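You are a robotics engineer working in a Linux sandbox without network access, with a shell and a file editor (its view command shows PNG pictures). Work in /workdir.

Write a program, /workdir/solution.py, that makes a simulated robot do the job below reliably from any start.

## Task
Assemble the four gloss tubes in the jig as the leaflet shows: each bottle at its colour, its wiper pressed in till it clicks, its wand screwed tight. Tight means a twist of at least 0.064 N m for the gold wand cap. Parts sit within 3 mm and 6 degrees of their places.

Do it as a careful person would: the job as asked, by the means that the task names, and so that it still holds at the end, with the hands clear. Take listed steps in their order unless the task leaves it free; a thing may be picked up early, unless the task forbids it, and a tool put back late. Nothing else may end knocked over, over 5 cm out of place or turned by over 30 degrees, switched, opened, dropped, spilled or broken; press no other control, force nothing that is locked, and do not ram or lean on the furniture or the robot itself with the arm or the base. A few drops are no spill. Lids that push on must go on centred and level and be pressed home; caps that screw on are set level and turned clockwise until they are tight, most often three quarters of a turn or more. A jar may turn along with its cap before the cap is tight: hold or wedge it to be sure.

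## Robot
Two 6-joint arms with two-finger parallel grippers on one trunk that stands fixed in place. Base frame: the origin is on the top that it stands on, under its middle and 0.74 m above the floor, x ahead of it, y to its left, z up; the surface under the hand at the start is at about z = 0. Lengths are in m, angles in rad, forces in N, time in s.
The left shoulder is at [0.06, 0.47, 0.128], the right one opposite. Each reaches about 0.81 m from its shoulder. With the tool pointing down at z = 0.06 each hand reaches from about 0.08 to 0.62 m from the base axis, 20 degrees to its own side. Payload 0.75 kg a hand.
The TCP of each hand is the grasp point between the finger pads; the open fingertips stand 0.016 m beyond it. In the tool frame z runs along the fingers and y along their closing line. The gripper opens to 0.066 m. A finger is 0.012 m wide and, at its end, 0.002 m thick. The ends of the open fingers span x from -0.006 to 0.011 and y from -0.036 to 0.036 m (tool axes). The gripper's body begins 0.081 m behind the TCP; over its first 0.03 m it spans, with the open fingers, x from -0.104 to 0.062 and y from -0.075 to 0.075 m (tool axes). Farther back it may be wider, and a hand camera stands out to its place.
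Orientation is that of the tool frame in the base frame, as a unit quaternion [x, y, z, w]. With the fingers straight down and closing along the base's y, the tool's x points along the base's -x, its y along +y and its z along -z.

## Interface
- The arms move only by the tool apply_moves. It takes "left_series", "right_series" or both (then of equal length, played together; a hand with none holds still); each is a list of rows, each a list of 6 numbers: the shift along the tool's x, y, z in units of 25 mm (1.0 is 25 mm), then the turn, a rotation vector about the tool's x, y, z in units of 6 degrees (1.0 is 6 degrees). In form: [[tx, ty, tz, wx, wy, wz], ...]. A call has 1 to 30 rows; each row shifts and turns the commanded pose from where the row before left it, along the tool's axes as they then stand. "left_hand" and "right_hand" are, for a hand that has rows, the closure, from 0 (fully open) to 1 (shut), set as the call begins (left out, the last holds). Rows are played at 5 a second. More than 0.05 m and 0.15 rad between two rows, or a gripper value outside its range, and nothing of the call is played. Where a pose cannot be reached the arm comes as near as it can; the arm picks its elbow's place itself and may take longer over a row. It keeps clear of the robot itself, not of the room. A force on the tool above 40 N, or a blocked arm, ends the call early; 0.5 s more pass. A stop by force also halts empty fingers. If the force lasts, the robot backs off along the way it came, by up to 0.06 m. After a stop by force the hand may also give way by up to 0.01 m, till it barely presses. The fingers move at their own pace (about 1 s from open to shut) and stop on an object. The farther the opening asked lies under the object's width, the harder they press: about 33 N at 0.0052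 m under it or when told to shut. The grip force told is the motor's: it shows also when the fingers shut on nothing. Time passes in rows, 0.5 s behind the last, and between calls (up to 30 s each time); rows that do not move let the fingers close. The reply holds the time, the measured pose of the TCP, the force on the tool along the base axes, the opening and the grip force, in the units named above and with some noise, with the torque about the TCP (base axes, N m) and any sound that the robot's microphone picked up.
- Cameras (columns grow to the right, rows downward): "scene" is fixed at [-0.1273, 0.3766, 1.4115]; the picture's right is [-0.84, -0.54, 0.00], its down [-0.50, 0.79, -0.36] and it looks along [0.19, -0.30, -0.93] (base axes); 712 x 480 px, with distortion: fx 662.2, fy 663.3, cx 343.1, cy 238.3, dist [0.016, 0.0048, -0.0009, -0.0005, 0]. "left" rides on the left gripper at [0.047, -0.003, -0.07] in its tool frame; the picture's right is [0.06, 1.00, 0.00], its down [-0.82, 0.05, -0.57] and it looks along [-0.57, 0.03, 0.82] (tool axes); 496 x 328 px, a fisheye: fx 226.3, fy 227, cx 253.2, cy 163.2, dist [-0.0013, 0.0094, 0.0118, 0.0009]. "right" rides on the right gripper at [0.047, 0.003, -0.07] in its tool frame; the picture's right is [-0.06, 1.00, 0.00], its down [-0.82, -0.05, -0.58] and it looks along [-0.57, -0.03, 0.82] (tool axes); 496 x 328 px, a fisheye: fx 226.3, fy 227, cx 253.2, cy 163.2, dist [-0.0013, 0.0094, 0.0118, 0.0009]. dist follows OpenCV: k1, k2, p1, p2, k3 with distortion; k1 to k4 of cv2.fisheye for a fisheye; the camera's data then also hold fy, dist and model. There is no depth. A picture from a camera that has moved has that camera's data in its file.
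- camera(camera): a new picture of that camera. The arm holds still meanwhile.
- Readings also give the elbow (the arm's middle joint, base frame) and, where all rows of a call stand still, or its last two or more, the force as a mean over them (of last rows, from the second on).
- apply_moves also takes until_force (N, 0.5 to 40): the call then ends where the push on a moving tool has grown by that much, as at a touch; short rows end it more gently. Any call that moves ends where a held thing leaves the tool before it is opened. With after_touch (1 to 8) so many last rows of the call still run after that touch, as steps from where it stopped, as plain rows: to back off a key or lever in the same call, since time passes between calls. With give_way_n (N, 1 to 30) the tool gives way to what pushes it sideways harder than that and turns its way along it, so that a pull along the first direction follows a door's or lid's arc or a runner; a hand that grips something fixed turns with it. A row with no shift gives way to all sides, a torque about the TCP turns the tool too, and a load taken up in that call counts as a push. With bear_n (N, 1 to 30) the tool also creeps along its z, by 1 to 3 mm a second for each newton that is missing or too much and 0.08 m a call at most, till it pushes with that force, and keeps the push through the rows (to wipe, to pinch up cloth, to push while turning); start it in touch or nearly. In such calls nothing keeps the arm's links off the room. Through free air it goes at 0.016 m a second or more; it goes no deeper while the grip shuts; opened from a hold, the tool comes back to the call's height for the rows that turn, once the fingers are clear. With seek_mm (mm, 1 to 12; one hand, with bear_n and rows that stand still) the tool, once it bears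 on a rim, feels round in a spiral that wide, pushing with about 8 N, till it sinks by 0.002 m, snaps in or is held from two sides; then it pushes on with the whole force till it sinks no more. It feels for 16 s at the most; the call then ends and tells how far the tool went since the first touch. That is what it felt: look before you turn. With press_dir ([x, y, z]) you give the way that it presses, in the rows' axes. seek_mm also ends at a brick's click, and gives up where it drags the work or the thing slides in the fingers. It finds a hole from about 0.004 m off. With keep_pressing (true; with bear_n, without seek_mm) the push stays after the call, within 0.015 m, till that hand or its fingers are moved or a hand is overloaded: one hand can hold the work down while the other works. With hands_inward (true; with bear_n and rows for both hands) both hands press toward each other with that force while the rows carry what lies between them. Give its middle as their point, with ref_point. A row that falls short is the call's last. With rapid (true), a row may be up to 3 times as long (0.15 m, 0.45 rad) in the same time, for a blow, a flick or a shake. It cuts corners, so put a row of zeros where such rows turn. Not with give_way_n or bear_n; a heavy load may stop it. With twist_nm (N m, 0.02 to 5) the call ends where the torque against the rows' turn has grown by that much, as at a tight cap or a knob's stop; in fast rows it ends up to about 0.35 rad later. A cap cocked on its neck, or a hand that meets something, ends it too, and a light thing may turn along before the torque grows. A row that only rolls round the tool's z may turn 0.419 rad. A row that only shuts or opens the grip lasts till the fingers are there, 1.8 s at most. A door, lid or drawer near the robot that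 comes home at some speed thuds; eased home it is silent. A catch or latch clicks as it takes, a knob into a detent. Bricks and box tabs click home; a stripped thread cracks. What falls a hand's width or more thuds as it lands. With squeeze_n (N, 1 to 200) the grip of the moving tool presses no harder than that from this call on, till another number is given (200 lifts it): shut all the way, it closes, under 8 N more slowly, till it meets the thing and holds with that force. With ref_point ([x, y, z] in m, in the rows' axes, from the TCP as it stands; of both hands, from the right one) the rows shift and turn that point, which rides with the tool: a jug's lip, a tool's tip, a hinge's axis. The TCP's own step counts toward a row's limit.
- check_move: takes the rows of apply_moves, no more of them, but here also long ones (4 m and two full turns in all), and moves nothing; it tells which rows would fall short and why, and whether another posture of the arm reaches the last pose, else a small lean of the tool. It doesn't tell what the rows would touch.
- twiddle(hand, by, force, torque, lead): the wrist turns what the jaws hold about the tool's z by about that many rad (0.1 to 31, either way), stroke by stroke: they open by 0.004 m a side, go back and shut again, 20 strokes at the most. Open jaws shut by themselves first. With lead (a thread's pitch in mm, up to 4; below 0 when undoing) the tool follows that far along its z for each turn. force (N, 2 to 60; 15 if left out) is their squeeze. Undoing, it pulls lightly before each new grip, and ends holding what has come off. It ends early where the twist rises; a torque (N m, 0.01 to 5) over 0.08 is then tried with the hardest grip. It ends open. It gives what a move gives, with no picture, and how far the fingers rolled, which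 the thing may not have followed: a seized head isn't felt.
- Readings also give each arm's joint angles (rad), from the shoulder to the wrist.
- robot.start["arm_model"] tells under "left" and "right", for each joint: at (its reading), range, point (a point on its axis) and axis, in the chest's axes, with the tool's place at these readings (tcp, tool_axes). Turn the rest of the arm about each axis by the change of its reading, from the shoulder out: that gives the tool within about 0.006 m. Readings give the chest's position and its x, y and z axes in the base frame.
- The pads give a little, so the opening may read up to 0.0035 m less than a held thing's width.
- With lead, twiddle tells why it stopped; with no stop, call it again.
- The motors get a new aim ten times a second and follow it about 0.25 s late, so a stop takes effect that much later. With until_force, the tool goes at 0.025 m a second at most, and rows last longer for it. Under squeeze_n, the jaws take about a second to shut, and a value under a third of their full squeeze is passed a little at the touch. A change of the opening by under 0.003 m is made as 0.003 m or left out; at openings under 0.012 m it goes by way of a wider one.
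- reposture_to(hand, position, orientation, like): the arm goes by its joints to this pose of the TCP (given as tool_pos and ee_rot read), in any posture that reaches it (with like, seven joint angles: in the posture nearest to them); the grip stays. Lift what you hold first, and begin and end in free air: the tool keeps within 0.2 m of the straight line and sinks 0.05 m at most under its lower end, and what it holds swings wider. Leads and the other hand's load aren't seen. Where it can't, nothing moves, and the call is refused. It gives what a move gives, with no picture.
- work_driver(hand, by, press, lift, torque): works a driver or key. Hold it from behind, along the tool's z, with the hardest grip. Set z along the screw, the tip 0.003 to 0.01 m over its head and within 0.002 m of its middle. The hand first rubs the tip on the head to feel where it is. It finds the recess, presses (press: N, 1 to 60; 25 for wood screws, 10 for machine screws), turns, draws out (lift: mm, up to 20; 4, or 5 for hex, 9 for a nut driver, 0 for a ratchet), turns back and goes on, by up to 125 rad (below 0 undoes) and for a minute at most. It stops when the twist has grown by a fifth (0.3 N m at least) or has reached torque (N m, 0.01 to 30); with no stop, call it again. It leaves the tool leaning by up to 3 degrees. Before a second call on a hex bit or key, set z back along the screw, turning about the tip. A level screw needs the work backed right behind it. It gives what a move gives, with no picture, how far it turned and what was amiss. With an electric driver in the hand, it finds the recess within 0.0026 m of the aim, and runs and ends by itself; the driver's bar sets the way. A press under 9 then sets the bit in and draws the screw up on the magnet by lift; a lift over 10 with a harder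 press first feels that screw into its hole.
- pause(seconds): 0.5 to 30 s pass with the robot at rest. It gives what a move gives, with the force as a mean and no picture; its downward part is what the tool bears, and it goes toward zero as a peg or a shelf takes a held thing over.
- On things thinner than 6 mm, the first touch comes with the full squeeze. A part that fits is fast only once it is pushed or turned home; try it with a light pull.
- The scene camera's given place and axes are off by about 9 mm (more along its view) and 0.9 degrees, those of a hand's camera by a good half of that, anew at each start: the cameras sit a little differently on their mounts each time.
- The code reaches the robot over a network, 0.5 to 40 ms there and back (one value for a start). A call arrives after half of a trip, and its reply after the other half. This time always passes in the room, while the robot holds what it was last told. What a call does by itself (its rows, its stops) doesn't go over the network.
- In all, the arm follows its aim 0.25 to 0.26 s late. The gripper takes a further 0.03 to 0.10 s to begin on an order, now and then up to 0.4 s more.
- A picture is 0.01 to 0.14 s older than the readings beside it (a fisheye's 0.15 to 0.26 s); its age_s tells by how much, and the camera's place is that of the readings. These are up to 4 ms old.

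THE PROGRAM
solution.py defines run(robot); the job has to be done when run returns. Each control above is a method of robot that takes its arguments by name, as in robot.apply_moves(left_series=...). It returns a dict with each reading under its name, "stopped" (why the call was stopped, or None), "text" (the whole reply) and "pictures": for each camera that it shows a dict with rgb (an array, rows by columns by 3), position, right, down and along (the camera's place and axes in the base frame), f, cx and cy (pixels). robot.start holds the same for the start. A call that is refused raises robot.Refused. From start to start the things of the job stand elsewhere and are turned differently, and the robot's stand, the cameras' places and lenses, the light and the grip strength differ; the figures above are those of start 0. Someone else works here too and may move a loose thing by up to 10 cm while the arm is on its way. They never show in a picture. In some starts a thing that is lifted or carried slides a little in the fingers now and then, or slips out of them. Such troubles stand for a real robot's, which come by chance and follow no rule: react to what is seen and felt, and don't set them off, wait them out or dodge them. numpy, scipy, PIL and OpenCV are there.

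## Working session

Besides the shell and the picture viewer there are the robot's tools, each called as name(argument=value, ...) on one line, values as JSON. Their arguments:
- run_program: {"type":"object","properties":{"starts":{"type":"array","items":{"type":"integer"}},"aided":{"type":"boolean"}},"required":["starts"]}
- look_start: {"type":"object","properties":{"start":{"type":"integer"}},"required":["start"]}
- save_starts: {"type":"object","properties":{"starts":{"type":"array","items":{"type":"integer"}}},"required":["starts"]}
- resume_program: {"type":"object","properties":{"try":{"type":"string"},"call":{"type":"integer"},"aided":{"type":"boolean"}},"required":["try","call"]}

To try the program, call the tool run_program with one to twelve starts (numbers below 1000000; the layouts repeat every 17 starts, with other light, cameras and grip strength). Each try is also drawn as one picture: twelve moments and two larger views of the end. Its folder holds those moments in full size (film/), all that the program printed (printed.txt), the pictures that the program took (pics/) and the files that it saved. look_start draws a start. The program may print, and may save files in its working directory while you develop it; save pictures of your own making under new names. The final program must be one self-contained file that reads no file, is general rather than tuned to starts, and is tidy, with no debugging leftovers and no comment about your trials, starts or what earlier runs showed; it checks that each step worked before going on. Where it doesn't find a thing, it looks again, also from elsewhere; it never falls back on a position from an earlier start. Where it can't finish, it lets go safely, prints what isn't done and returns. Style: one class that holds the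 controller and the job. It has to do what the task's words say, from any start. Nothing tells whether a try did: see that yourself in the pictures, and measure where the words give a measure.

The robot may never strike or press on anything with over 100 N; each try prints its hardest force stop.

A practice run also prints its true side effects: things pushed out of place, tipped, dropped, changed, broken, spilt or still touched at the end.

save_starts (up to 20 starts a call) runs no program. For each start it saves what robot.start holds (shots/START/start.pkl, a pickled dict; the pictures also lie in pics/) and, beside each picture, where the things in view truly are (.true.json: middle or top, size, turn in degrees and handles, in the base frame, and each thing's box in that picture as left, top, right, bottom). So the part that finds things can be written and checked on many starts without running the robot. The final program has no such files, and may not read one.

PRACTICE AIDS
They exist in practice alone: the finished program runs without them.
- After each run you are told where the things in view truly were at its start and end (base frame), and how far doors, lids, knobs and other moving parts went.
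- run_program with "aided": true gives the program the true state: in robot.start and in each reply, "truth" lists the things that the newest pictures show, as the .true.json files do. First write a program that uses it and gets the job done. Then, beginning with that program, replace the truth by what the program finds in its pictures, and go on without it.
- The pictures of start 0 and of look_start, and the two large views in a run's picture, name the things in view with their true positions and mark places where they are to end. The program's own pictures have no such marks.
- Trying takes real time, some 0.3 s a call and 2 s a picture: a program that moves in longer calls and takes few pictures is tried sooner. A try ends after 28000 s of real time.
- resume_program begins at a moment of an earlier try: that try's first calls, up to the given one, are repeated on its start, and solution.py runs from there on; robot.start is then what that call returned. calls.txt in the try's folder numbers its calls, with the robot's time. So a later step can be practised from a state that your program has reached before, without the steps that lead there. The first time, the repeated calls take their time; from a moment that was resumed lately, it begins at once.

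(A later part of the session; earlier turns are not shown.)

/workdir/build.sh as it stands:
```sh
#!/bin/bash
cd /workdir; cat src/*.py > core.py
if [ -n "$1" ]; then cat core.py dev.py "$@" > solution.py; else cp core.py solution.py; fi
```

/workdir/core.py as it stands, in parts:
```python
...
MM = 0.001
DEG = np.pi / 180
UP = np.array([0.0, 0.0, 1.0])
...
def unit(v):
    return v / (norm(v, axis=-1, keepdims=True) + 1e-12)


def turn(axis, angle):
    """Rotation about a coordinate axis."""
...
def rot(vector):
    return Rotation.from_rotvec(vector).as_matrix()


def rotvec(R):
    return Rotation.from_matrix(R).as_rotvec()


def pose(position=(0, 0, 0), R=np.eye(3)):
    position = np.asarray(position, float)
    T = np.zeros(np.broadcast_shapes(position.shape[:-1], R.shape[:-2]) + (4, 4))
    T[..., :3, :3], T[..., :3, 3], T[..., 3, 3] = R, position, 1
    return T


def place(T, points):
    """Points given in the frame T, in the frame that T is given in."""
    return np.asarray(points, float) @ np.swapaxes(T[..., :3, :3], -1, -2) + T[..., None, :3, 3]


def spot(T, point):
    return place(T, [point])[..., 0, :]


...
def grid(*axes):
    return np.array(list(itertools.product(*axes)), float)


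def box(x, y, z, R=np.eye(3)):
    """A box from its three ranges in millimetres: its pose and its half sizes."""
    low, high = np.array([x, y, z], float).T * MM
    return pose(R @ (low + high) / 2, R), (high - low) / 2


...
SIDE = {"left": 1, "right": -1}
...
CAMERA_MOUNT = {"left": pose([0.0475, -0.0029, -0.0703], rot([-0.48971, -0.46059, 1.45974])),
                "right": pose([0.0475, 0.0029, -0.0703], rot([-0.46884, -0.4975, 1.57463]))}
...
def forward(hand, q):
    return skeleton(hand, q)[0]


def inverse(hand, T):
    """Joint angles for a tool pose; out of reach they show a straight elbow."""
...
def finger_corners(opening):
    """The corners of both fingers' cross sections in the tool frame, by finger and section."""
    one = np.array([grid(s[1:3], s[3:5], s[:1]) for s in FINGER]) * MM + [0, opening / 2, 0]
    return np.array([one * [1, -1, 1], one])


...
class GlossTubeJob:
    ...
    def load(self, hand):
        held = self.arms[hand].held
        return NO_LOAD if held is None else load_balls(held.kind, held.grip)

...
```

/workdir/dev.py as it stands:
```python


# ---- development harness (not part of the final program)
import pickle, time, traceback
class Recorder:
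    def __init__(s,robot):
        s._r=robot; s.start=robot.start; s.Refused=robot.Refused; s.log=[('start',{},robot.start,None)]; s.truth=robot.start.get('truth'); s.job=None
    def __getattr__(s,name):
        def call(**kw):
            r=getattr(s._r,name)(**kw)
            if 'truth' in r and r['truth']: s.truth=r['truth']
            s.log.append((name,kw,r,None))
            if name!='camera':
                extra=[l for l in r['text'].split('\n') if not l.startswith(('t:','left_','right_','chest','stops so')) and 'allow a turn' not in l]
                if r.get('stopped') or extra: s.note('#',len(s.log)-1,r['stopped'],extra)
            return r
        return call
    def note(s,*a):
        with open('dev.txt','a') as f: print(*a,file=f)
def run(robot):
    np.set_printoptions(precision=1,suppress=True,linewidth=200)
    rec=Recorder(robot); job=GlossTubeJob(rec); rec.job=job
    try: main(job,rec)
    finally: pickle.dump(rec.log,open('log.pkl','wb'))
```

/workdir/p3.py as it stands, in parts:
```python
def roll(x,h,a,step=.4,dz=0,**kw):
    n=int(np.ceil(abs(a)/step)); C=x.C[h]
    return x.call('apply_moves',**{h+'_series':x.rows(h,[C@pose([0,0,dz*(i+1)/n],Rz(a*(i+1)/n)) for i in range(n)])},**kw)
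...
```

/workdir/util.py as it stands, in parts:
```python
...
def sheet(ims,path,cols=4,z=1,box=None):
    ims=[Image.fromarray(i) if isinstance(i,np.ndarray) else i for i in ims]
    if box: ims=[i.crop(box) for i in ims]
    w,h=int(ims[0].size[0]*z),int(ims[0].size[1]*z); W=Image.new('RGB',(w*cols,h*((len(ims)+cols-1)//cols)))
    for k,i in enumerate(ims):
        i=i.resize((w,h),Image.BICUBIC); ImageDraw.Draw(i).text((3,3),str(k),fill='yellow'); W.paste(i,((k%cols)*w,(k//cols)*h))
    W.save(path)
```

View /workdir/viz/a.png

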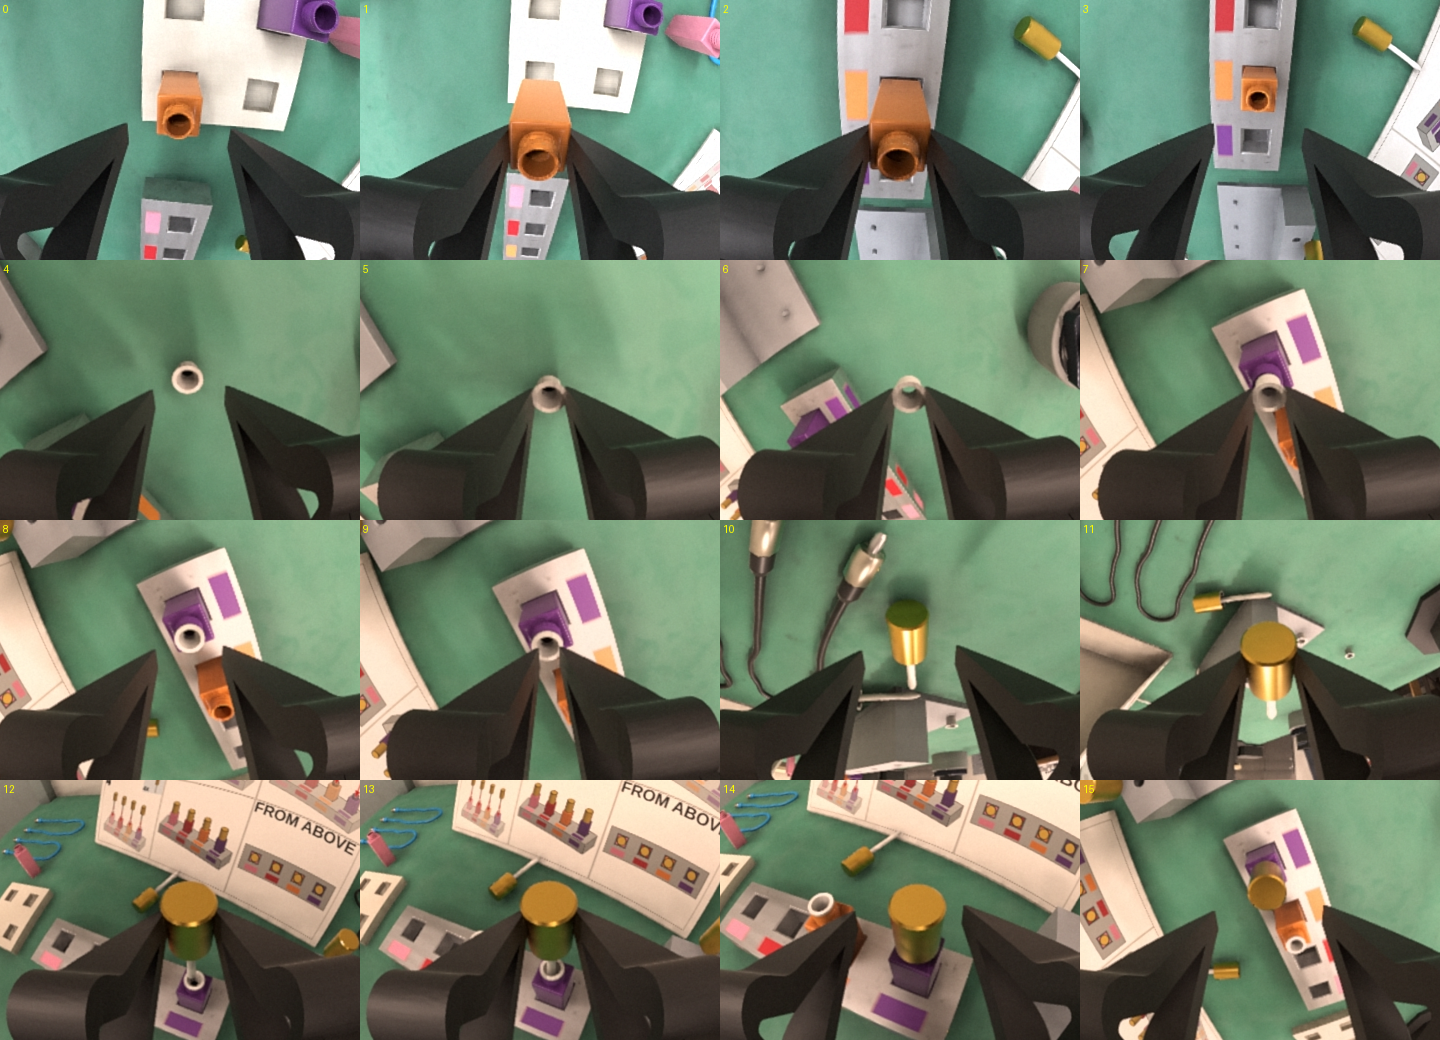

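```bash
cd /workdir
cat > src/20_world.py <<'E'


# ---------------------------------------------------------------- the things (sizes in mm)

def solid(lower, upper, cue, frame=np.eye(4), spacing=2.0):
    """A convex piece between two rings of corners, whose outline shows in pictures as a step in one cue."""
    corners = np.array([lower, upper], float) * MM
    low, high = corners.min((0, 1)), corners.max((0, 1))
    lower, upper = place(frame, corners[0]), place(frame, corners[1])
    after, top = np.roll(lower, -1, 0), np.tile(frame[:3, 2], (len(lower), 1))
    sides = unit(np.cross(after - lower, upper - lower))
    edges = []
    for rows in ((lower, after, sides, -top), (upper, np.roll(upper, -1, 0), sides, top),
                 (lower, upper, sides, np.roll(sides, 1, 0))):
        for a, b, one, two in zip(*rows):
            count = round(norm(b - a) / MM / spacing + 0.3)
            edges += [(a + (b - a) * (i + 0.5) / count, unit(b - a), one, two) for i in range(count)]
    normals = np.vstack([sides, -top[0], top[0]])
    return Record(cue=cue, edges=np.array(edges), normals=normals, round=len(lower) > 4,
                  levels=np.sum(normals * np.vstack([lower, lower[0], upper[0]]), 1),
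                  frame=frame @ pose((low + high) / 2), half=(high - low) / 2)


def oblong(x, y, z):
    return [(x[0], y[0], z), (x[1], y[0], z), (x[1], y[1], z), (x[0], y[1], z)]


def block(x, y, z, cue=None, **options):
    return solid(oblong(x, y, z[0]), oblong(x, y, z[1]), cue, **options)


def drum(radius, z, cue=None, lower_radius=None):
    ring = 1.004 * turn(Z, np.arange(24) * 15 * DEG)[:, :, 0]
    return solid(ring * (lower_radius or radius) + z[0] * UP, ring * radius + z[1] * UP, cue)


def solid_distance(points, T, piece):
    frame = T @ piece.frame
    outside = np.abs((points - frame[:3, 3]) @ frame[:3, :3])
    if piece.round:
        outside[..., :2] = np.hypot(outside[..., :1], outside[..., 1:2]) * [1, 0] - [0, 1]
    outside -= piece.half
    return norm(np.maximum(outside, 0), axis=-1) + np.minimum(outside.max(-1), 0)


COLOURS = ("purple", "orange", "red", "pink")
POCKET_Y = dict(zip(COLOURS, (-87, -29, 29, 87)))
POCKETS = {colour: np.array([8, y, 10]) * MM for colour, y in POCKET_Y.items()}  # their floors, in the jig's frame
SHAPES = {
    "jig": [block((-33, 33), (-120, 120), (0, 34), "solid", spacing=10),
            block((-33, 33), (-120, 120), (33.9, 34), "bright", spacing=8)]
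    + [block((-28, -14), (y - 17, y + 17), (33.9, 34), colour, spacing=5) for colour, y in POCKET_Y.items()],
    "rack": [block((-57.5, 57.5), (-105, 105), (0, 8), "solid", spacing=10),
             block((27.5, 57.5), (-105, 105), (0, 68), "solid", spacing=10),
             block((27.5, 57.5), (-105, 105), (67.9, 68), "bright", spacing=10)],
    "board": [block((-55, 55), (-55, 55), (0, 16), "solid", spacing=8),
              block((-55, 55), (-55, 55), (15.9, 16), "bright", spacing=8)],
    "leaflet": [solid(oblong((-96.5, 96.5), (-210, 210), 0), oblong((-3, 3), (-210, 210), 265), "solid", spacing=16)],
    "wiper": [drum(8, (11.3, 12.5), "bright"), drum(6, (0, 11.3), "solid"), drum(5.25, (12.4, 12.5), "dark")],
    "wand": [drum(11, (0, 31), "gold"), drum(2.75, (-50, 0), "bright"), drum(2.75, (-56, -50), "bright", 1)],
    **{colour: [block((-12, 12), (-12, 12), (0, 62), colour, spacing=3), drum(8, (62, 73), colour),
                drum(6, (72.9, 73), "dark")] for colour in COLOURS}}
E
cat > src/30_vision.py <<'E'


# ---------------------------------------------------------------- pictures

MAT_COLOUR = np.array([0.62, 1.0, 0.82])
# How things look once the mat has its colour: the logs of red and of blue over green, then the spread along and
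# across the way from grey to there.
TINTS = {"mat": (-0.48, -0.2, 0.14, 0.06), "plain": (0.0, -0.03, 0.08, 0.06), "purple": (0.6, 0.85, 0.35, 0.14),
         "orange": (0.62, -0.75, 0.4, 0.13), "red": (1.35, 0.1, 0.35, 0.14), "pink": (0.5, 0.2, 0.14, 0.08),
         "gold": (0.22, -1.2, 0.5, 0.16)}
CUES = (*TINTS, "solid", "bright", "dark", "white")


def blur(image, sigma):
    return cv2.GaussianBlur(image, (0, 0), sigma)


def sample(image, pixels):
    """An image's values at pixels in any arrangement; nothing outside it."""
    flat = pixels.reshape(-1, 2).astype("f4")
    rows = np.resize(flat, (len(flat) // 512 + 1, 512, 2))
    values = cv2.remap(image, rows, None, cv2.INTER_LINEAR, borderMode=cv2.BORDER_CONSTANT)
    return values.reshape(-1, *image.shape[2:])[:len(flat)].reshape(pixels.shape[:-1] + image.shape[2:])


def mat_colour(pictures):
    """The colour of the green mat as a camera shows it."""
    rgb = np.vstack([blur(picture["rgb"], 1.5)[::4, ::4].reshape(-1, 3) for picture in pictures]) + 1.0
    green = rgb[(rgb[:, 1] > 1.15 * rgb[:, 0]) & (rgb[:, 1] > rgb[:, 2]) & (rgb[:, 1] > 60)]
    return np.median(green / green[:, 1:2], 0)


def cue_images(rgb):
    """For each cue, how much of it every pixel has."""
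    logs = np.log(blur(rgb, 0.8) + 6)
    tint = logs[..., ::2] - logs[..., 1:2]
    odds = {}
    for name, (red, blue, along, across) in TINTS.items():
        way, off = unit(np.array([red, blue], "f4")), tint - np.array([red, blue], "f4")
        odds[name] = (1 + ((off @ way / along) ** 2 + (off[..., ::-1] @ (way * [1, -1]) / across) ** 2) / 6) ** -4
    total = sum(odds.values()) + 0.01
    light = blur(rgb, 0.6).mean(2)
    lit = np.clip(light / 15 - 1.5, 0, 1)
    cues = {name: (odd / total * lit).astype("f4") for name, odd in odds.items()}
    level = 1.5 * np.log(light + 20)
    standing_out = cv2.morphologyEx(level, cv2.MORPH_TOPHAT, np.ones((11, 11)))
    cues.update(solid=1 - cues["mat"], bright=level, dark=-level,
                white=np.clip(2.5 * standing_out - 0.3, 0, 1) * blur(cues["plain"], 0.7))
    return np.array([cues[name] for name in CUES])


def picture_of(picture, balance):
    """A view: a picture's lens and cues. Its pose and the mask of its clear pixels come with locate."""
    rgb = (picture["rgb"] * balance).astype("f4")
    return Record(lens=picture, rgb=blur(rgb, 0.7), cues=cue_images(rgb))


def project(view, points):
    """Where points show in a fisheye picture."""
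    lens, local = view.lens, (points - view.pose[:3, 3]) @ view.pose[:3, :3]
    radius = np.hypot(local[..., 0], local[..., 1]) + 1e-9
    angle = np.minimum(np.arctan2(radius, local[..., 2]), 1.5)
    scale = angle * np.polyval([*lens["dist"][::-1], 1], angle ** 2) / radius
    return local[..., :2] * scale[..., None] * [lens["f"], lens["fy"]] + [lens["cx"], lens["cy"]]


def clear_pixels(view, mount, opening):
    """The pixels inside the lens's circle that the fingers don't cover."""
    clear = np.zeros(view.rgb.shape[:2], "u1")
    cv2.circle(clear, (round(view.lens["cx"]), round(view.lens["cy"])), 245, 1, -1)
    clear[:3], clear[-3:], clear[:, :3], clear[:, -3:] = 0, 0, 0, 0
    for finger in project(Record(lens=view.lens, pose=mount), finger_corners(opening)):
        for pair in zip(finger, finger[1:]):
            cv2.fillConvexPoly(clear, cv2.convexHull(np.vstack(pair).round().astype("i4")), 0)
    return cv2.erode(clear, np.ones((3, 3))).astype("f4")


def hidden(points, eye, things):
    """Which points lie behind (or inside) things, each given as its pieces and its pose."""
    covered = np.zeros(len(points), bool)
    for pieces, T in things:
        ends = (np.vstack([points, eye]) - T[:3, 3]) @ T[:3, :3]
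        for piece in pieces:
            if piece.half[2] > 0.3 * MM:
                heights = ends @ piece.normals.T - piece.levels + 0.3 * MM
                here, there = heights[:-1], heights[-1]
                crossing = here / (here - there + 1e-12)
                enter = np.where(here > 0, np.where(there > 0, 2, crossing), 0).max(1)
                covered |= enter < np.where(there > 0, crossing, 1).min(1)
    return covered


def outline(view, pieces, T, others=()):
    """Points of the pieces' outlines that a view shows: in the thing's frame, in the picture, the outward directions
    there, and their cues."""
    edges = np.vstack([piece.edges for piece in pieces])
    cues = np.concatenate([[CUES.index(piece.cue)] * len(piece.edges) for piece in pieces])
    sight = spot(inv(T), view.pose[:3, 3]) - edges[:, 0]
    rim = np.sum(sight * edges[:, 2], 1) * np.sum(sight * edges[:, 3], 1) < 0
    edges, cues = edges[rim], cues[rim]
    points = place(T, edges[:, 0])
    pixels = project(view, points)
    along, out = (project(view, points + MM * way @ T[:3, :3].T) - pixels for way in (edges[:, 1], edges[:, 2] + edges[:, 3]))
    normals = unit(along)[:, ::-1] * [1, -1]
    normals *= np.sign(np.sum(normals * out, 1, keepdims=True))
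    shown = ((sample(view.clear, pixels + 2 * normals) * sample(view.clear, pixels - 2 * normals) > 0.9)
             & ~hidden(points, view.pose[:3, 3], [(pieces, T), *others]))
    return edges[shown, 0], pixels[shown], normals[shown], cues[shown]


def find_edges(view, pixels, normals, cues, reach):
    """Looks along each outward direction for the place where the cue falls. Gives the way there, and how clear it is."""
    steps = np.arange(-reach - 2, reach + 2.1, 0.5)
    line = pixels[:, None] + steps[:, None] * normals[:, None]
    beside = [line + side * normals[:, None, ::-1] * [1, -1] for side in (-0.7, 0.7)]
    layer = cues[:, None, None] * [0, view.cues.shape[1]]
    cue = sum(sample(view.cues.reshape(-1, view.cues.shape[2]), points + layer) for points in beside) / 2
    rgb = sum(sample(view.rgb, points) for points in beside) / 2
    clear = sample(view.clear, line)
    fall = (cue[:, 1:-7] - cue[:, 7:-1]) * clear[:, 1:-7] * clear[:, 7:-1]
    slope = norm(rgb[:, 3:-5] - rgb[:, 5:-3], axis=-1)
    steps = steps[4:-4]
    best = np.argmax(np.clip(fall, 0, 0.6) * np.sqrt(slope) * np.exp(-0.5 * (steps / reach) ** 2), 1)[:, None]
    weights = np.maximum(slope - 0.6 * np.take_along_axis(slope, best, 1), 0) * (np.abs(steps - steps[best]) < 1.6)
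    clarity = np.clip(np.take_along_axis(fall, best, 1)[:, 0] / 0.15 - 0.5, 0, 1)
    return weights @ steps / (weights.sum(1) + 1e-9), clarity * (np.abs(steps[best[:, 0]]) < reach)


def nudged(T, frame, step):
    return frame @ pose(step[..., :3], rot(step[..., 3:])) @ inv(frame) @ T


def fit(views, pieces, T, spread, frame=None, reaches=(6, 4, 3, 2, 2), others=(), blurred=0.7):
    """Moves a thing till its outline lies on the pictures' edges.

    It may shift and turn by about `spread`, in the axes of `frame`. The result tells its pose, how well each of these
    six ways is known, how many points of the outline show, and what share of them found an edge.
    """
    frame = pose(T[:3, 3]) if frame is None else frame
    step, prior = np.zeros(6), np.diag(np.asarray(spread, float) ** -2)
    for reach in reaches:
        near = nudged(T, frame, step + 1e-4 * np.eye(7, 6))
        J, gaps, clarity = [], [], []
        for view in views:
            points, pixels, normals, cues = outline(view, pieces, near[6], others)
            J.append(np.sum((project(view, place(near[:6], points)) - pixels) * normals, -1).T / 1e-4)
            for collected, values in zip((gaps, clarity), find_edges(view, pixels, normals, cues, reach)):
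                collected.append(values)
        J, gaps, clarity = np.vstack(J), np.concatenate(gaps), np.concatenate(clarity)
        change = np.zeros(6)
        for scale in np.geomspace(max(reach / 1.5, blurred), max(reach / 4, blurred), 5):
            weights = clarity / (1 + ((gaps - J @ change) / scale) ** 2) ** 2 / (2 * blurred) ** 2
            known = J.T @ (J * weights[:, None])
            change = np.linalg.solve(known + prior, J.T @ (weights * gaps) - prior @ step)
        step += change
    found = clarity * (np.abs(gaps - J @ change) < 1.6 * blurred)
    return Record(pose=nudged(T, frame, step), known=known, step=step, shown=len(gaps), share=found.sum() / (len(gaps) + 5))
E
cat > vz.py <<'E'
import numpy as np, cv2, importlib, data, util
from core import *
np.set_printoptions(precision=2,suppress=True,linewidth=200)
def draw(view,things,z=2,box=None):
    im=cv2.resize(np.clip(view.lens['rgb']*(0.6+0.4*view.clear[...,None]),0,255).astype('u1'),None,fx=z,fy=z,interpolation=cv2.INTER_CUBIC)
    for pieces,T in things:
        for u in outline(view,pieces,T)[1]: cv2.circle(im,tuple(np.round(((u+.5)*z-.5)*8).astype(int).tolist()),6,(255,255,0),-1,cv2.LINE_AA,3)
    return im
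def rq(h,r): return inverse(h,pose(r[h+'_tool_pos'],Rotation.from_quat(r[h+'_ee_rot']).as_matrix()))
def pq(h,p): return inverse(h,pose(p['position'],Rotation.from_matrix(np.array([p['right'],p['down'],p['along']]).T).as_matrix())@inv(CAMERA_MOUNT[h]))
E
cat > t4.py <<'E'
from vz import *
import time
ims=[]
for s in (20,27):
    st,V,T=data.load(s)
    for h,idx in (('right',(5,8)),('left',(5,))):
        P=[p for hh,p,r,t in V if hh==h]; b=MAT_COLOUR/mat_colour(P[:8]); print(b)
        for i in idx:
            t=time.time(); v=picture_of(P[i],b); 
            col=np.array([[0,90,40],[128,128,128],[150,0,255],[255,128,0],[255,0,0],[255,150,200],[255,255,0]])
            v.clear=clear_pixels(v,CAMERA_MOUNT[h],.066)
            ims+= [np.clip(v.rgb*(0.6+0.4*v.clear[...,None])+40*(1-v.clear[...,None]),0,255).astype('u1'),np.clip(np.tensordot(v.cues[:7],col,(0,0)),0,255).astype('u1'),np.repeat((v.cues[-1]*255).astype('u1')[...,None],3,2)]
print(time.time()-t)
util.sheet(ims[:12],'viz/a.png',cols=3)
E
cat >> src/20_world.py <<'E'
SOLIDS = {}
FIXTURES = [box((-250, 45), (-45, 45), (0, 800))] + [box((-45, 150), (y - 100, y + 100), (0, 25)) for y in (-470, 470)] \
    + [box((-5, 125), (y - 65, y + 65), (0, 110)) for y in (-470, 470)]  # the mast and the arms' feet
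UNSEEN = [box((-300, 800), (-700, 700), (0, 105)), box((400, 800), (-250, 350), (0, 200)),
          box((440, 800), (-250, 350), (0, 270))]  # where things may be before they have been seen
NO_LOAD = np.zeros((0, 4))
E
./build.sh && python t4.py
```

```text
[0.97 1.   0.99]
[0.99 1.   0.97]
[0.99 1.   0.97]
[1.07 1.   0.87]
0.05297064781188965
```

View /workdir/viz/a.png

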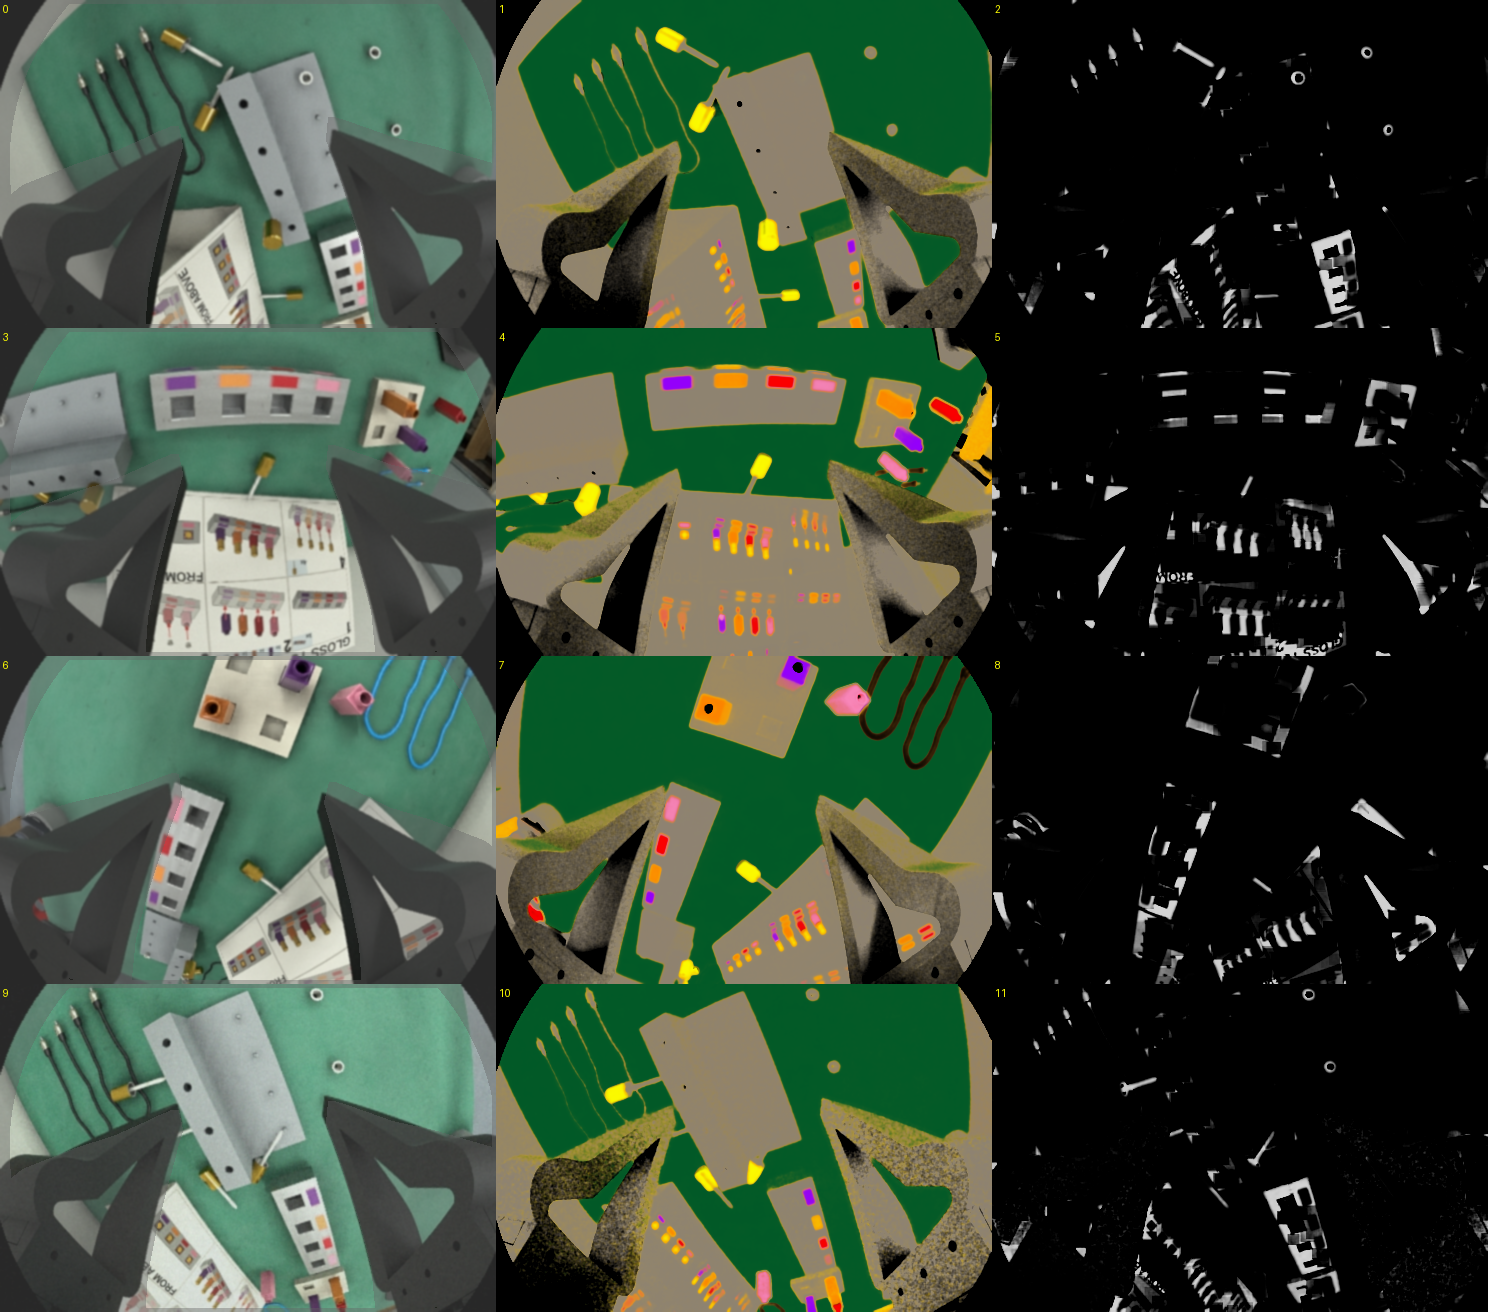

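```bash
cd /workdir && cat >> src/30_vision.py <<'E'


def plan_of(views, points, cues):
    """The cues at points of the room, as a mean over the views that counts the near ones most."""
    total, weight = np.zeros((len(cues),) + points.shape[:-1], "f4"), np.full(points.shape[:-1], 1e-6, "f4")
    for view in views:
        pixels = project(view, points)
        nearness = sample(view.clear, pixels) * (0.04 / np.sum((points - view.pose[:3, 3]) ** 2, -1)) ** 3
        total += [nearness * sample(view.cues[CUES.index(cue)], pixels) for cue in cues]
        weight += nearness
    return np.where(weight > 1e-3, total / weight, np.nan)


def sweep(views, pieces, stances, centre, extent, cell, count):
    """Slides a thing's outline from above over plans of an area, in each stance. Gives the most telling poses."""
    cues = sorted({piece.cue for piece in pieces})
    rim = int(max(norm(piece.edges[:, 0], axis=1).max() for piece in pieces) / cell) + 4
    nx, ny = (np.asarray(extent) / cell).astype(int)
    floor = np.moveaxis(np.mgrid[-nx - rim:nx + rim + 1, -ny - rim:ny + rim + 1, 0:1][..., 0], 0, -1) * cell + [*centre[:2], 0]
    plans, scores = {}, []

    def shifted(cue, point):
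        layer = round(point[2] / (2 * cell))
        if layer not in plans:
            plans[layer] = plan_of(views, floor + UP * layer * 2 * cell, cues)
        i, j = np.round(point[:2] / cell).astype(int) + rim
        return plans[layer][cues.index(cue), i:i + 2 * nx + 1, j:j + 2 * ny + 1]

    for T in stances:
        contrasts = []
        for piece in pieces:
            edges = piece.edges @ T[:3, :3].T
            edges = edges[(edges[:, 2, 2] > 0.01) != (edges[:, 3, 2] > 0.01)]
            points, out = edges[:, 0] + T[:3, 3], unit((edges[:, 2] + edges[:, 3]) * [1, 1, 0]) * cell * 0.8
            shown = np.flatnonzero(~hidden(points, T[:3, 3] + 10 * UP, [(pieces, T)]))
            if len(shown) > 7:
                shown = shown[np.linspace(0, len(shown) - 1, min(len(shown), 16)).astype(int)]
                contrasts.append(sum(np.fmin(np.fmax(shifted(piece.cue, points[i] - out[i]) - shifted(piece.cue, points[i] + out[i]), 0), 0.5)
                                     for i in shown) / len(shown))
        scores.append(np.mean(np.sqrt(contrasts), 0) ** 2)
    best, which = np.max(scores, 0), np.argmax(scores, 0)
    peaks = np.argwhere((best == cv2.dilate(best, np.ones((7, 7)))) & (best > 0.1))
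    peaks = sorted(map(tuple, peaks), key=lambda peak: -best[peak])[:count]
    return [(best[peak], pose(floor[rim:, rim:][peak]) @ stances[which[peak]]) for peak in peaks]
E
cat > t5.py <<'E'
from vz import *
import time,pickle,sys
def finger_pieces(opening):
    P=[]
    for a,b in (([16,-1.5,8.4,0,2],[-12,-11.75,13.95,2.8,13.7]),([-12,-11.75,5,2.8,9],[-40,-22,0,5.6,14])):
        for side in(1,-1):
            ring=lambda s: oblong(s[1:3],sorted(side*(np.array(s[3:5])+opening/2/MM)),s[0])
            P.append(solid(ring(b),ring(a),'dark'))
    return P
def fit_mount(h,views):
    rgb=np.percentile([v.rgb for v in views],80,axis=0).astype('f4')
    v=Record(lens=views[0].lens,rgb=rgb,cues=cue_images(rgb),pose=CAMERA_MOUNT[h],clear=np.ones(rgb.shape[:2],'f4'))
    P=finger_pieces(.066); best=None
    for d in grid(*[(-5*MM,0,5*MM)]*2,(0,)):
        f=fit([v],P,pose(d),[5*MM]*3+[.35*DEG]*3,CAMERA_MOUNT[h],reaches=(12,8,5,3,2,2),blurred=.5)
        if best is None or f.share>best.share: best=f
    return inv(best.pose)@CAMERA_MOUNT[h],best
if __name__=='__main__':
  for s in map(int,sys.argv[1:]):
    st,V,T=data.load(s); out={}
    for h in SIDE:
        P=[p for hh,p,r,t in V if hh==h]; b=MAT_COLOUR/mat_colour(P[:8]); views=[picture_of(p,b) for p in P]
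        t=time.time(); M,f=fit_mount(h,views[:8]); print(s,h,(M[:3,3]-CAMERA_MOUNT[h][:3,3])*1e3,rotvec(M[:3,:3]@CAMERA_MOUNT[h][:3,:3].T)/DEG,f.shown,round(f.share,2),round(time.time()-t,1))
        res=[]
        for v in views:
            v.q=pq(h,v.lens); v.pose=forward(h,v.q)@M; v.clear=clear_pixels(v,M,.066)
            t=time.time(); c=sweep([v],SHAPES['jig'],pose(R=turn(Z,np.arange(72)*5*DEG)),[.25,0],(.2,.25),6*MM,1); t=time.time()-t
            if c:
                f=fit([v],SHAPES['jig'],c[0][1],[15*MM]*3+[4*DEG]*3,reaches=(10,7,5,3,2,2)); res.append(f'{c[0][0]:.2f}/{f.shown}/{f.share:.2f}'); v.f=f
            else: res.append('-'); v.f=None
        print('  ',*res,round(t,1)); out[h]=(M,f,b,[(v.q,v.pose,v.f) for v in views])
    pickle.dump(out,open(f'viz/cal{s}.pkl','wb'))
  util.sheet([draw(v,[(SHAPES['jig'],v.f.pose)] if v.f else [],1) for v in views[4:]],'viz/a.png',cols=3)
E
./build.sh && python t5.py 27 20
```

```text
27 left [-6.68  0.94  6.21] [-0.1   0.32 -0.13] 202 0.51 0.4
   - - 0.31/228/0.76 - 0.21/139/0.73 0.35/228/0.86 0.31/162/0.89 0.28/186/0.89 0.37/228/0.88 0.34/228/0.91 0.25/183/0.87 0.33/182/0.92 0.38/201/0.93 0.4
27 right [-1.19  0.9  -5.16] [ 0.03 -0.01 -0.22] 202 0.52 0.3
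   - - 0.19/228/0.68 - - 0.27/228/0.83 0.13/98/0.79 0.30/196/0.86 0.36/228/0.91 0.39/228/0.87 0.37/209/0.86 0.29/182/0.97 0.45/225/0.93 0.4
20 left [3.78 3.12 1.99] [-0.1  -0.04 -0.46] 202 0.51 0.3
   - 0.18/154/0.89 0.31/228/0.83 0.19/152/0.76 0.11/114/0.79 0.30/185/0.87 0.34/184/0.86 0.40/204/0.95 0.44/218/0.96 0.39/220/0.95 0.41/220/0.86 0.27/187/0.94 0.36/228/0.91 0.4
20 right [ 4.82 -1.68  0.26] [-0.12  0.3   0.24] 203 0.51 0.3
   - - 0.35/218/0.90 - 0.36/202/0.83 0.29/190/0.89 - 0.46/228/0.93 0.45/228/0.91 0.32/172/0.96 0.36/211/0.88 0.41/198/0.98 0.25/188/0.90 0.5
```

View /workdir/viz/a.png

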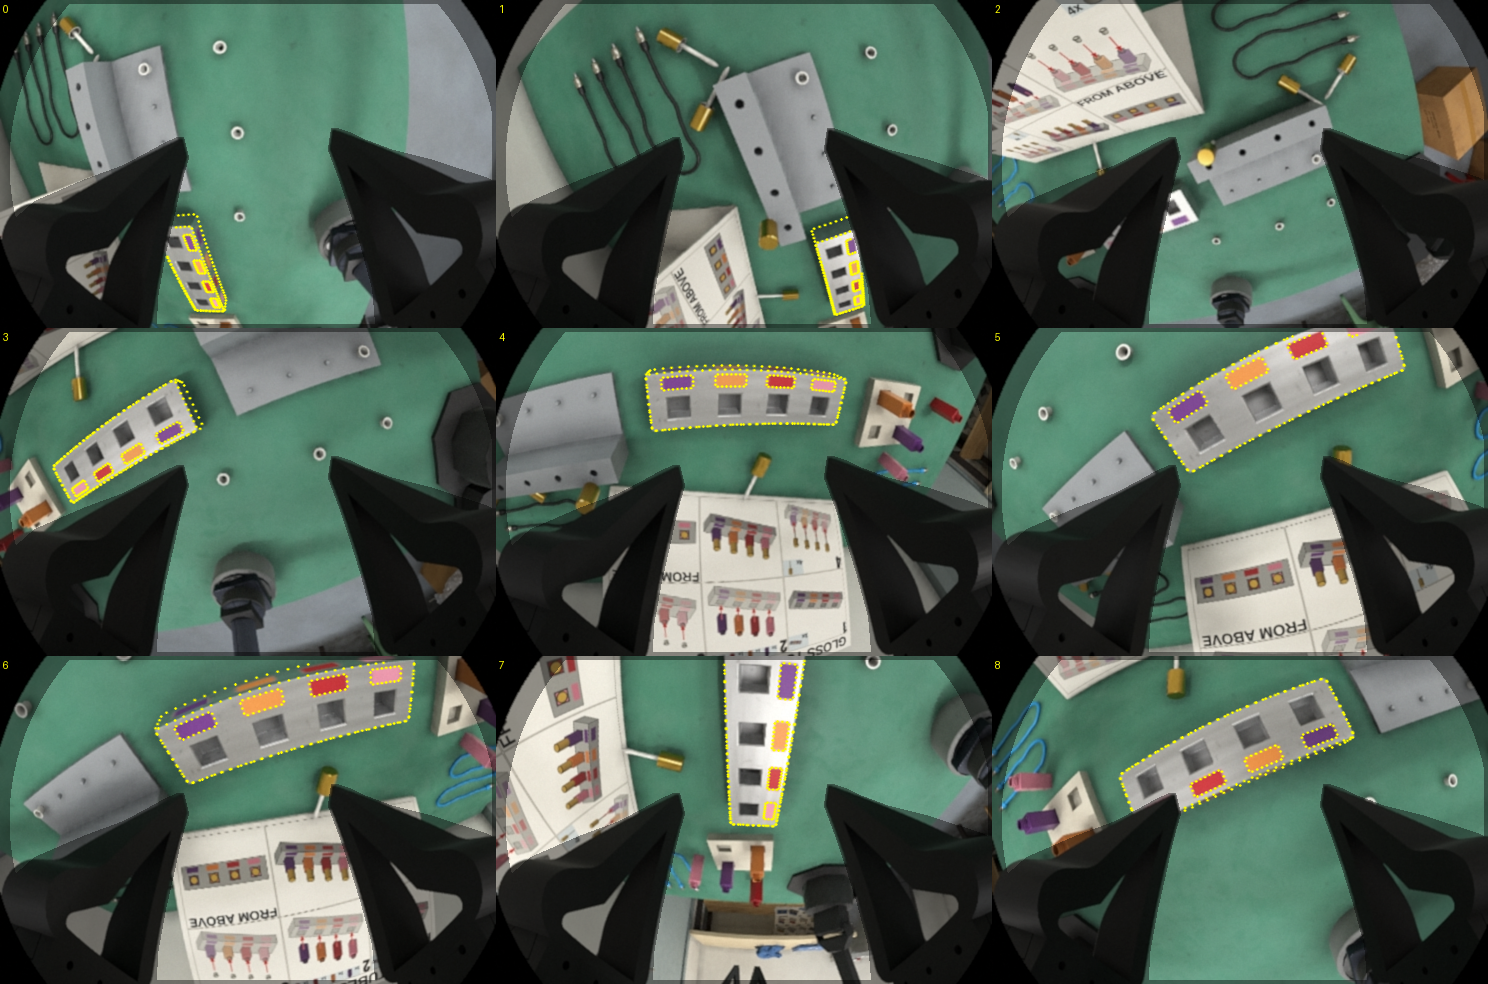

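```bash
cd /workdir && (python t5.py 17 18 19 21 22 23 24 25 > viz/o1.txt & python t5.py 26 28 29 30 31 32 33 > viz/o2.txt; wait); cat viz/o1.txt viz/o2.txt | grep -v '^   ' | awk '{print $(NF-1)}' | tr '\n' ' '; cat viz/o1.txt viz/o2.txt | grep '^   ' | tr ' ' '\n' | grep / | awk -F/ '$3<0.7' | tr '\n' ' '
cat > t6.py <<'E'
from vz import *
import pickle,sys
def root(H):
    w,V=np.linalg.eigh(H); return (V*np.sqrt(np.maximum(w,0))).T
def bundle(C,use=slice(None),sc=1):
    obs=[(h,q,P,f) for h in SIDE for q,P,f in C[h][3][use] if f and f.share>.7 and f.shown>100]
    J0=max(obs,key=lambda o:o[3].share*o[3].shown)[3].pose
    def un(x): return {h:(x[3+12*i:9+12*i],C[h][0]@pose(x[9+12*i:12+12*i],rot(x[12+12*i:15+12*i]))) for i,h in enumerate(SIDE)},pose([x[0],x[1],0],turn(Z,x[2]))
    def res(x,raw=False):
        A,J=un(x); r=[]
        for h,q,P,f in obs:
            T=P@inv(forward(h,q+A[h][0])@A[h][1])@J; d=np.r_[T[:3,3]-f.pose[:3,3],rotvec(T[:3,:3]@f.pose[:3,:3].T)]
            r.append(d/([MM]*3+[DEG]*3) if raw else root(inv(inv(f.known+np.eye(6))+np.diag(np.array([.3*MM]*3+[.1*DEG]*3)**2)*sc))@d)
        if raw: return np.array(r)
        for i,h in enumerate(SIDE): r+=[x[3+12*i:9+12*i]/np.array([.02,.02,.02,.06,.03,.06]),root(C[h][1].known+np.diag(np.array([5*MM]*3+[.35*DEG]*3)**-2))@x[9+12*i:15+12*i]]
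        return np.concatenate(r)
    so=least_squares(res,np.r_[J0[:2,3],np.arctan2(J0[1,0],J0[0,0]),np.zeros(24)],loss='soft_l1',x_scale=.01)
    return so,un(so.x),res(so.x,True)
if __name__=='__main__':
  for s in range(17,34):
    C=pickle.load(open(f'viz/cal{s}.pkl','rb')); st,V,T=data.load(s); Jt=[t for t in T if 'jig' in t['name']][0]
    so,(A,J),R=bundle(C); x=so.x
    print(s,len(R),'cost %.0f'%so.cost,(J[:2,3]-Jt['centre'][:2])*1e3,round(x[2]/DEG,2),'res',np.median(np.abs(R),0),'dm',x[9:12]*1e3,x[21:24]*1e3,'off',np.round(x[3:9]/DEG,1),np.round(x[15:21]/DEG,1))
    pickle.dump((A,J),open(f'viz/bun{s}.pkl','wb'))
E
python t6.py
```

```text
0.51 0.51 0.51 0.51 0.51 0.51 0.52 0.51 0.52 0.51 0.51 0.51 0.51 0.52 0.52 0.51 0.52 0.51 0.51 0.51 0.49 0.51 0.5 0.51 0.38 0.52 0.52 0.51 0.52 0.52 0.11/228/0.21 0.11/228/0.24 0.12/228/0.15 0.23/225/0.67 0.11/214/0.19 0.11/228/0.17 0.13/228/0.34 0.10/228/0.23 17 20 cost 80 [2.08 0.54] -0.07 res [0.65 0.45 0.8  0.27 0.37 0.18] dm [ 0.19  0.01 -0.49] [ 0.32  0.03 -0.98] off [ 0.5 -0.2  0.2 -0.6 -1.6 -3.6] [-1.  -0.2  0.4  2.4 -0.8  4.1]
18 20 cost 96 [-1.21  1.62] 0.71 res [0.75 0.6  0.57 0.46 0.88 0.24] dm [ 0.16  0.   -0.56] [-0.05  0.06 -0.14] off [-1.5 -0.6  0.7  2.2  1.2  0.3] [-0.6 -0.1 -0.7  3.   0.7  1.2]
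19 19 cost 77 [1.14 1.4 ] 0.33 res [0.44 0.69 0.87 0.12 0.6  0.28] dm [ 0.18 -0.04 -0.39] [-0.13 -0.04  0.03] off [ 1.2  0.3 -0.4 -3.8 -0.   1.4] [ 0.8  0.6 -0.7 -1.  -1.  -0.9]
20 21 cost 102 [ 0.29 -2.15] 0.05 res [0.9  0.66 0.66 0.23 0.58 0.25] dm [ 0.28 -0.02 -1.11] [-0.18  0.1   0.39] off [-0.2 -0.  -0.   1.5 -0.8 -3.4] [ 1.1  0.2 -0.4 -2.8  0.2 -4.2]
21 19 cost 40 [-1.03  4.36] 1.33 res [0.49 0.36 0.29 0.26 0.62 0.15] dm [ 0.55 -0.09 -1.81] [-0.03  0.   -0.13] off [-2.   0.2  0.6  2.1  1.8  4.5] [ 1.9  0.3 -0.2 -1.8 -3.  -0.7]
22 16 cost 44 [-3.75  0.98] 0.77 res [0.5  0.26 0.36 0.27 0.63 0.21] dm [-0.02  0.06 -0.27] [-0.06  0.01 -0.09] off [-1.2  0.2  0.2  0.2  3.4  0.8] [ 0.8 -0.3  0.1 -0.7 -0.4  1.6]
23 19 cost 63 [2.05 1.69] 0.26 res [0.64 0.47 0.92 0.32 0.77 0.21] dm [ 0.08  0.01 -0.31] [-0.12  0.16  0.2 ] off [-0.1 -0.1  0.1 -0.2 -0.3 -1.3] [-0.3  0.  -0.9  1.2  0.1  1. ]
24 19 cost 58 [ 3.97 -0.23] 0.42 res [0.61 0.69 1.16 0.27 0.41 0.16] dm [ 0.17 -0.05 -0.42] [ 0.23  0.   -0.7 ] off [-2.2 -0.7  0.5  5.5 -0.8 -2.6] [-0.2 -0.2  0.3  1.1 -2.   2.4]
25 21 cost 76 [-7.31 -0.44] 0.22 res [0.54 0.42 0.8  0.33 1.08 0.15] dm [ 0.14  0.08 -0.49] [-0.01 -0.05 -0.37] off [-1.  -0.1  0.6  2.5  1.3  0.4] [-0.1  0.2 -0.3  0.6  1.8 -0.7]
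26 16 cost 51 [ 2.82 -0.21] 0.07 res [0.6  0.19 0.47 0.22 0.66 0.08] dm [ 0.08 -0.1  -0.19] [-0.27 -0.05 -0.68] off [-0.2  0.  -0.2  0.5 -1.  -5.8] [-1.5 -0.   0.1  3.1  0.2 -2.7]
27 17 cost 61 [ 4.52 -1.13] 0.7 res [0.37 0.58 0.76 0.37 0.67 0.19] dm [ 0.2   0.01 -0.42] [ 0.02 -0.01 -0.3 ] off [-0.5  0.4 -0.3  0.7 -0.7  1.5] [ 0.3  0.1 -0.   0.4 -2.5 -4. ]
28 15 cost 62 [3.37 0.67] 0.53 res [0.52 0.41 0.6  0.12 0.41 0.14] dm [-0.07  0.12 -0.06] [0.03 0.04 0.27] off [-1.2 -0.3  0.6  1.9 -0.9  3.5] [-0.5 -0.3 -0.2  1.6 -0.6  1.6]
29 19 cost 62 [-2.65  0.48] 0.69 res [0.77 0.23 0.48 0.3  1.03 0.12] dm [ 0.11  0.15 -0.89] [ 0.04 -0.14 -0.46] off [-0.9 -0.1  0.1  1.4  1.6  2.6] [ 0.3  0.1  0.1  0.2 -0.7 -1.7]
30 18 cost 68 [ 0.28 -0.4 ] -0.16 res [0.57 0.56 0.62 0.31 0.56 0.19] dm [0.04 0.18 0.65] [-0.27 -0.08 -0.68] off [-0.8 -0.5  0.4  1.9  0.3  2.4] [ 0.   0.1  0.1  0.  -0.1 -1.5]
31 17 cost 87 [-3.86 -1.93] 0.89 res [0.88 0.37 0.81 0.33 0.89 0.18] dm [ 1.16  4.29 -4.66] [-0.04  0.02  0.09] off [-0.4 -0.5 -0.3 -0.5  2.2 -0.8] [ 2.5  0.6 -0.4 -5.7 -1.4 -3.2]
32 16 cost 42 [ 4.6 -1.4] -0.56 res [0.37 0.33 1.01 0.29 0.53 0.13] dm [-0.   -0.02 -0.17] [-0.27  0.01 -0.39] off [ 1.8  0.9 -1.  -3.6 -2.4  4.1] [-0.1  0.4 -0.7 -1.6  0.4 -2.1]
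33 20 cost 61 [ 1.7  -0.14] 0.46 res [0.51 0.47 0.86 0.14 0.86 0.25] dm [ 0.35  0.06 -0.83] [-0.15  0.11  0.19] off [-1.   0.  -0.1  1.9 -0.1  2.8] [ 1.1 -0.  -0.  -2.2 -2.2 -2. ]
```

```bash
cd /workdir && cat > t7.py <<'E'
from vz import *
import pickle,sys
# edge measurements of the jig for all views
out={}
for s in range(17,34):
    C=pickle.load(open(f'viz/cal{s}.pkl','rb')); st,V,T=data.load(s); Jt=[t for t in T if 'jig' in t['name']][0]; O=[]
    for h in SIDE:
        M,ff,b,L=C[h]
        for (hh,p,r,t),(q,P,f) in zip([v for v in V if v[0]==h],L):
            if not f or f.share<.7 or f.shown<100: continue
            v=picture_of(p,b); v.pose=P; v.clear=clear_pixels(v,M,.066)
            pts,px,n,cu=outline(v,SHAPES['jig'],f.pose); g,c=find_edges(v,px,n,cu,2.5)
            O.append(Record(h=h,q=q,qj=np.delete(r[h+'_joint angles'],2),qt=rq(h,r),lens={k:p[k] for k in p if k!='rgb'},pts=pts,m=px+n*g[:,None],n=n,cu=cu,c=c,P=P,T=f.pose))
    out[s]=(O,{h:C[h][:2] for h in SIDE},pose([*Jt['centre'][:2],0]))
pickle.dump(out,open('viz/edges.pkl','wb'))
E
python t7.py; cat > t8.py <<'E'
from vz import *
from t6 import root
import pickle,sys,collections
D=pickle.load(open('viz/edges.pkl','rb'))
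def group(o):
    p=np.round(o.pts/MM,1); G=[]
    for (x,y,z),c in zip(p,o.cu):
        c=CUES[c]
        if c in COLOURS: G.append((c,'x-' if x==-28 else 'x+' if x==-14 else 'y'))
        else: G.append((c,('bot' if z==0 else 'top' if z>33.8 else 'vert'),'x-' if x==-33 else 'x+' if x==33 else 'y'))
    return G
R=collections.defaultdict(list); VR=[]
for s,(O,F,J) in D.items():
  for h in SIDE:
    if F[h][1].share<.45: continue
    Oh=[o for o in O if o.h==h]
    def res(x,raw=False):
        M=F[h][0]@pose(x[6:9],rot(x[9:12])); r=[np.sum((o.m-project(Record(lens=o.lens,pose=forward(h,o.q+x[:6])@M),place(J,o.pts)))*o.n,1) for o in Oh]
        if raw: return r
        return np.concatenate([a*o.c/.5 for a,o in zip(r,Oh)]+[3*x[:6]/.05,3*root(F[h][1].known+np.diag(np.array([5*MM]*3+[.35*DEG]*3)**-2))@x[6:]])
    so=least_squares(res,np.zeros(12),loss='soft_l1',x_scale=.01); r=res(so.x,True)
    VR.append([np.median(np.abs(np.concatenate(r))),*(so.x[6:9]/MM),*(so.x[9:]/DEG)])
    for a,o in zip(r,Oh):
        d=norm(o.P[:3,3]-J[:3,3])
        for g,v,c in zip(group(o),a,o.c):
            if c>.5 and d<.27: R[g].append(v)
for g in sorted(R): v=np.array(R[g]); print(g,len(v),np.round(np.percentile(v,[16,50,84]),2))
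print(np.mean(VR,0),np.std(VR,0))
E
python t8.py
```

```text
('bright', 'top', 'x+') 2963 [-0.45  0.02  0.48]
('bright', 'top', 'x-') 2624 [-0.31  0.1   0.69]
('bright', 'top', 'y') 1527 [-0.56 -0.05  0.49]
('orange', 'x+') 721 [0.24 0.52 0.79]
('orange', 'x-') 705 [-0.12  0.16  0.42]
('orange', 'y') 614 [-0.73  0.03  0.73]
('pink', 'x+') 612 [-0.27  0.26  0.9 ]
('pink', 'x-') 531 [-0.14  0.51  1.16]
('pink', 'y') 503 [-0.86 -0.07  0.83]
('purple', 'x+') 692 [-0.04  0.39  0.96]
('purple', 'x-') 625 [-0.56 -0.02  0.35]
('purple', 'y') 565 [-1.64 -0.72 -0.  ]
('red', 'x+') 720 [-0.19  0.16  0.48]
('red', 'x-') 701 [-0.24  0.04  0.39]
('red', 'y') 612 [-1.33 -0.64  0.15]
('solid', 'bot', 'x+') 96 [-3.69 -1.5  -0.21]
('solid', 'bot', 'x-') 979 [-1.97 -1.09 -0.26]
('solid', 'top', 'x+') 2241 [-0.44 -0.    0.45]
('solid', 'top', 'x-') 866 [-0.41 -0.07  0.28]
('solid', 'top', 'y') 1075 [-0.53 -0.04  0.52]
('solid', 'vert', 'x+') 32 [-1.9  -0.52  0.04]
('solid', 'vert', 'x-') 217 [-2.21 -1.15 -0.19]
[ 0.48  0.33  0.88 -1.54 -0.02 -0.01 -0.  ] [0.1  0.91 1.27 1.68 0.3  0.31 0.07]
```

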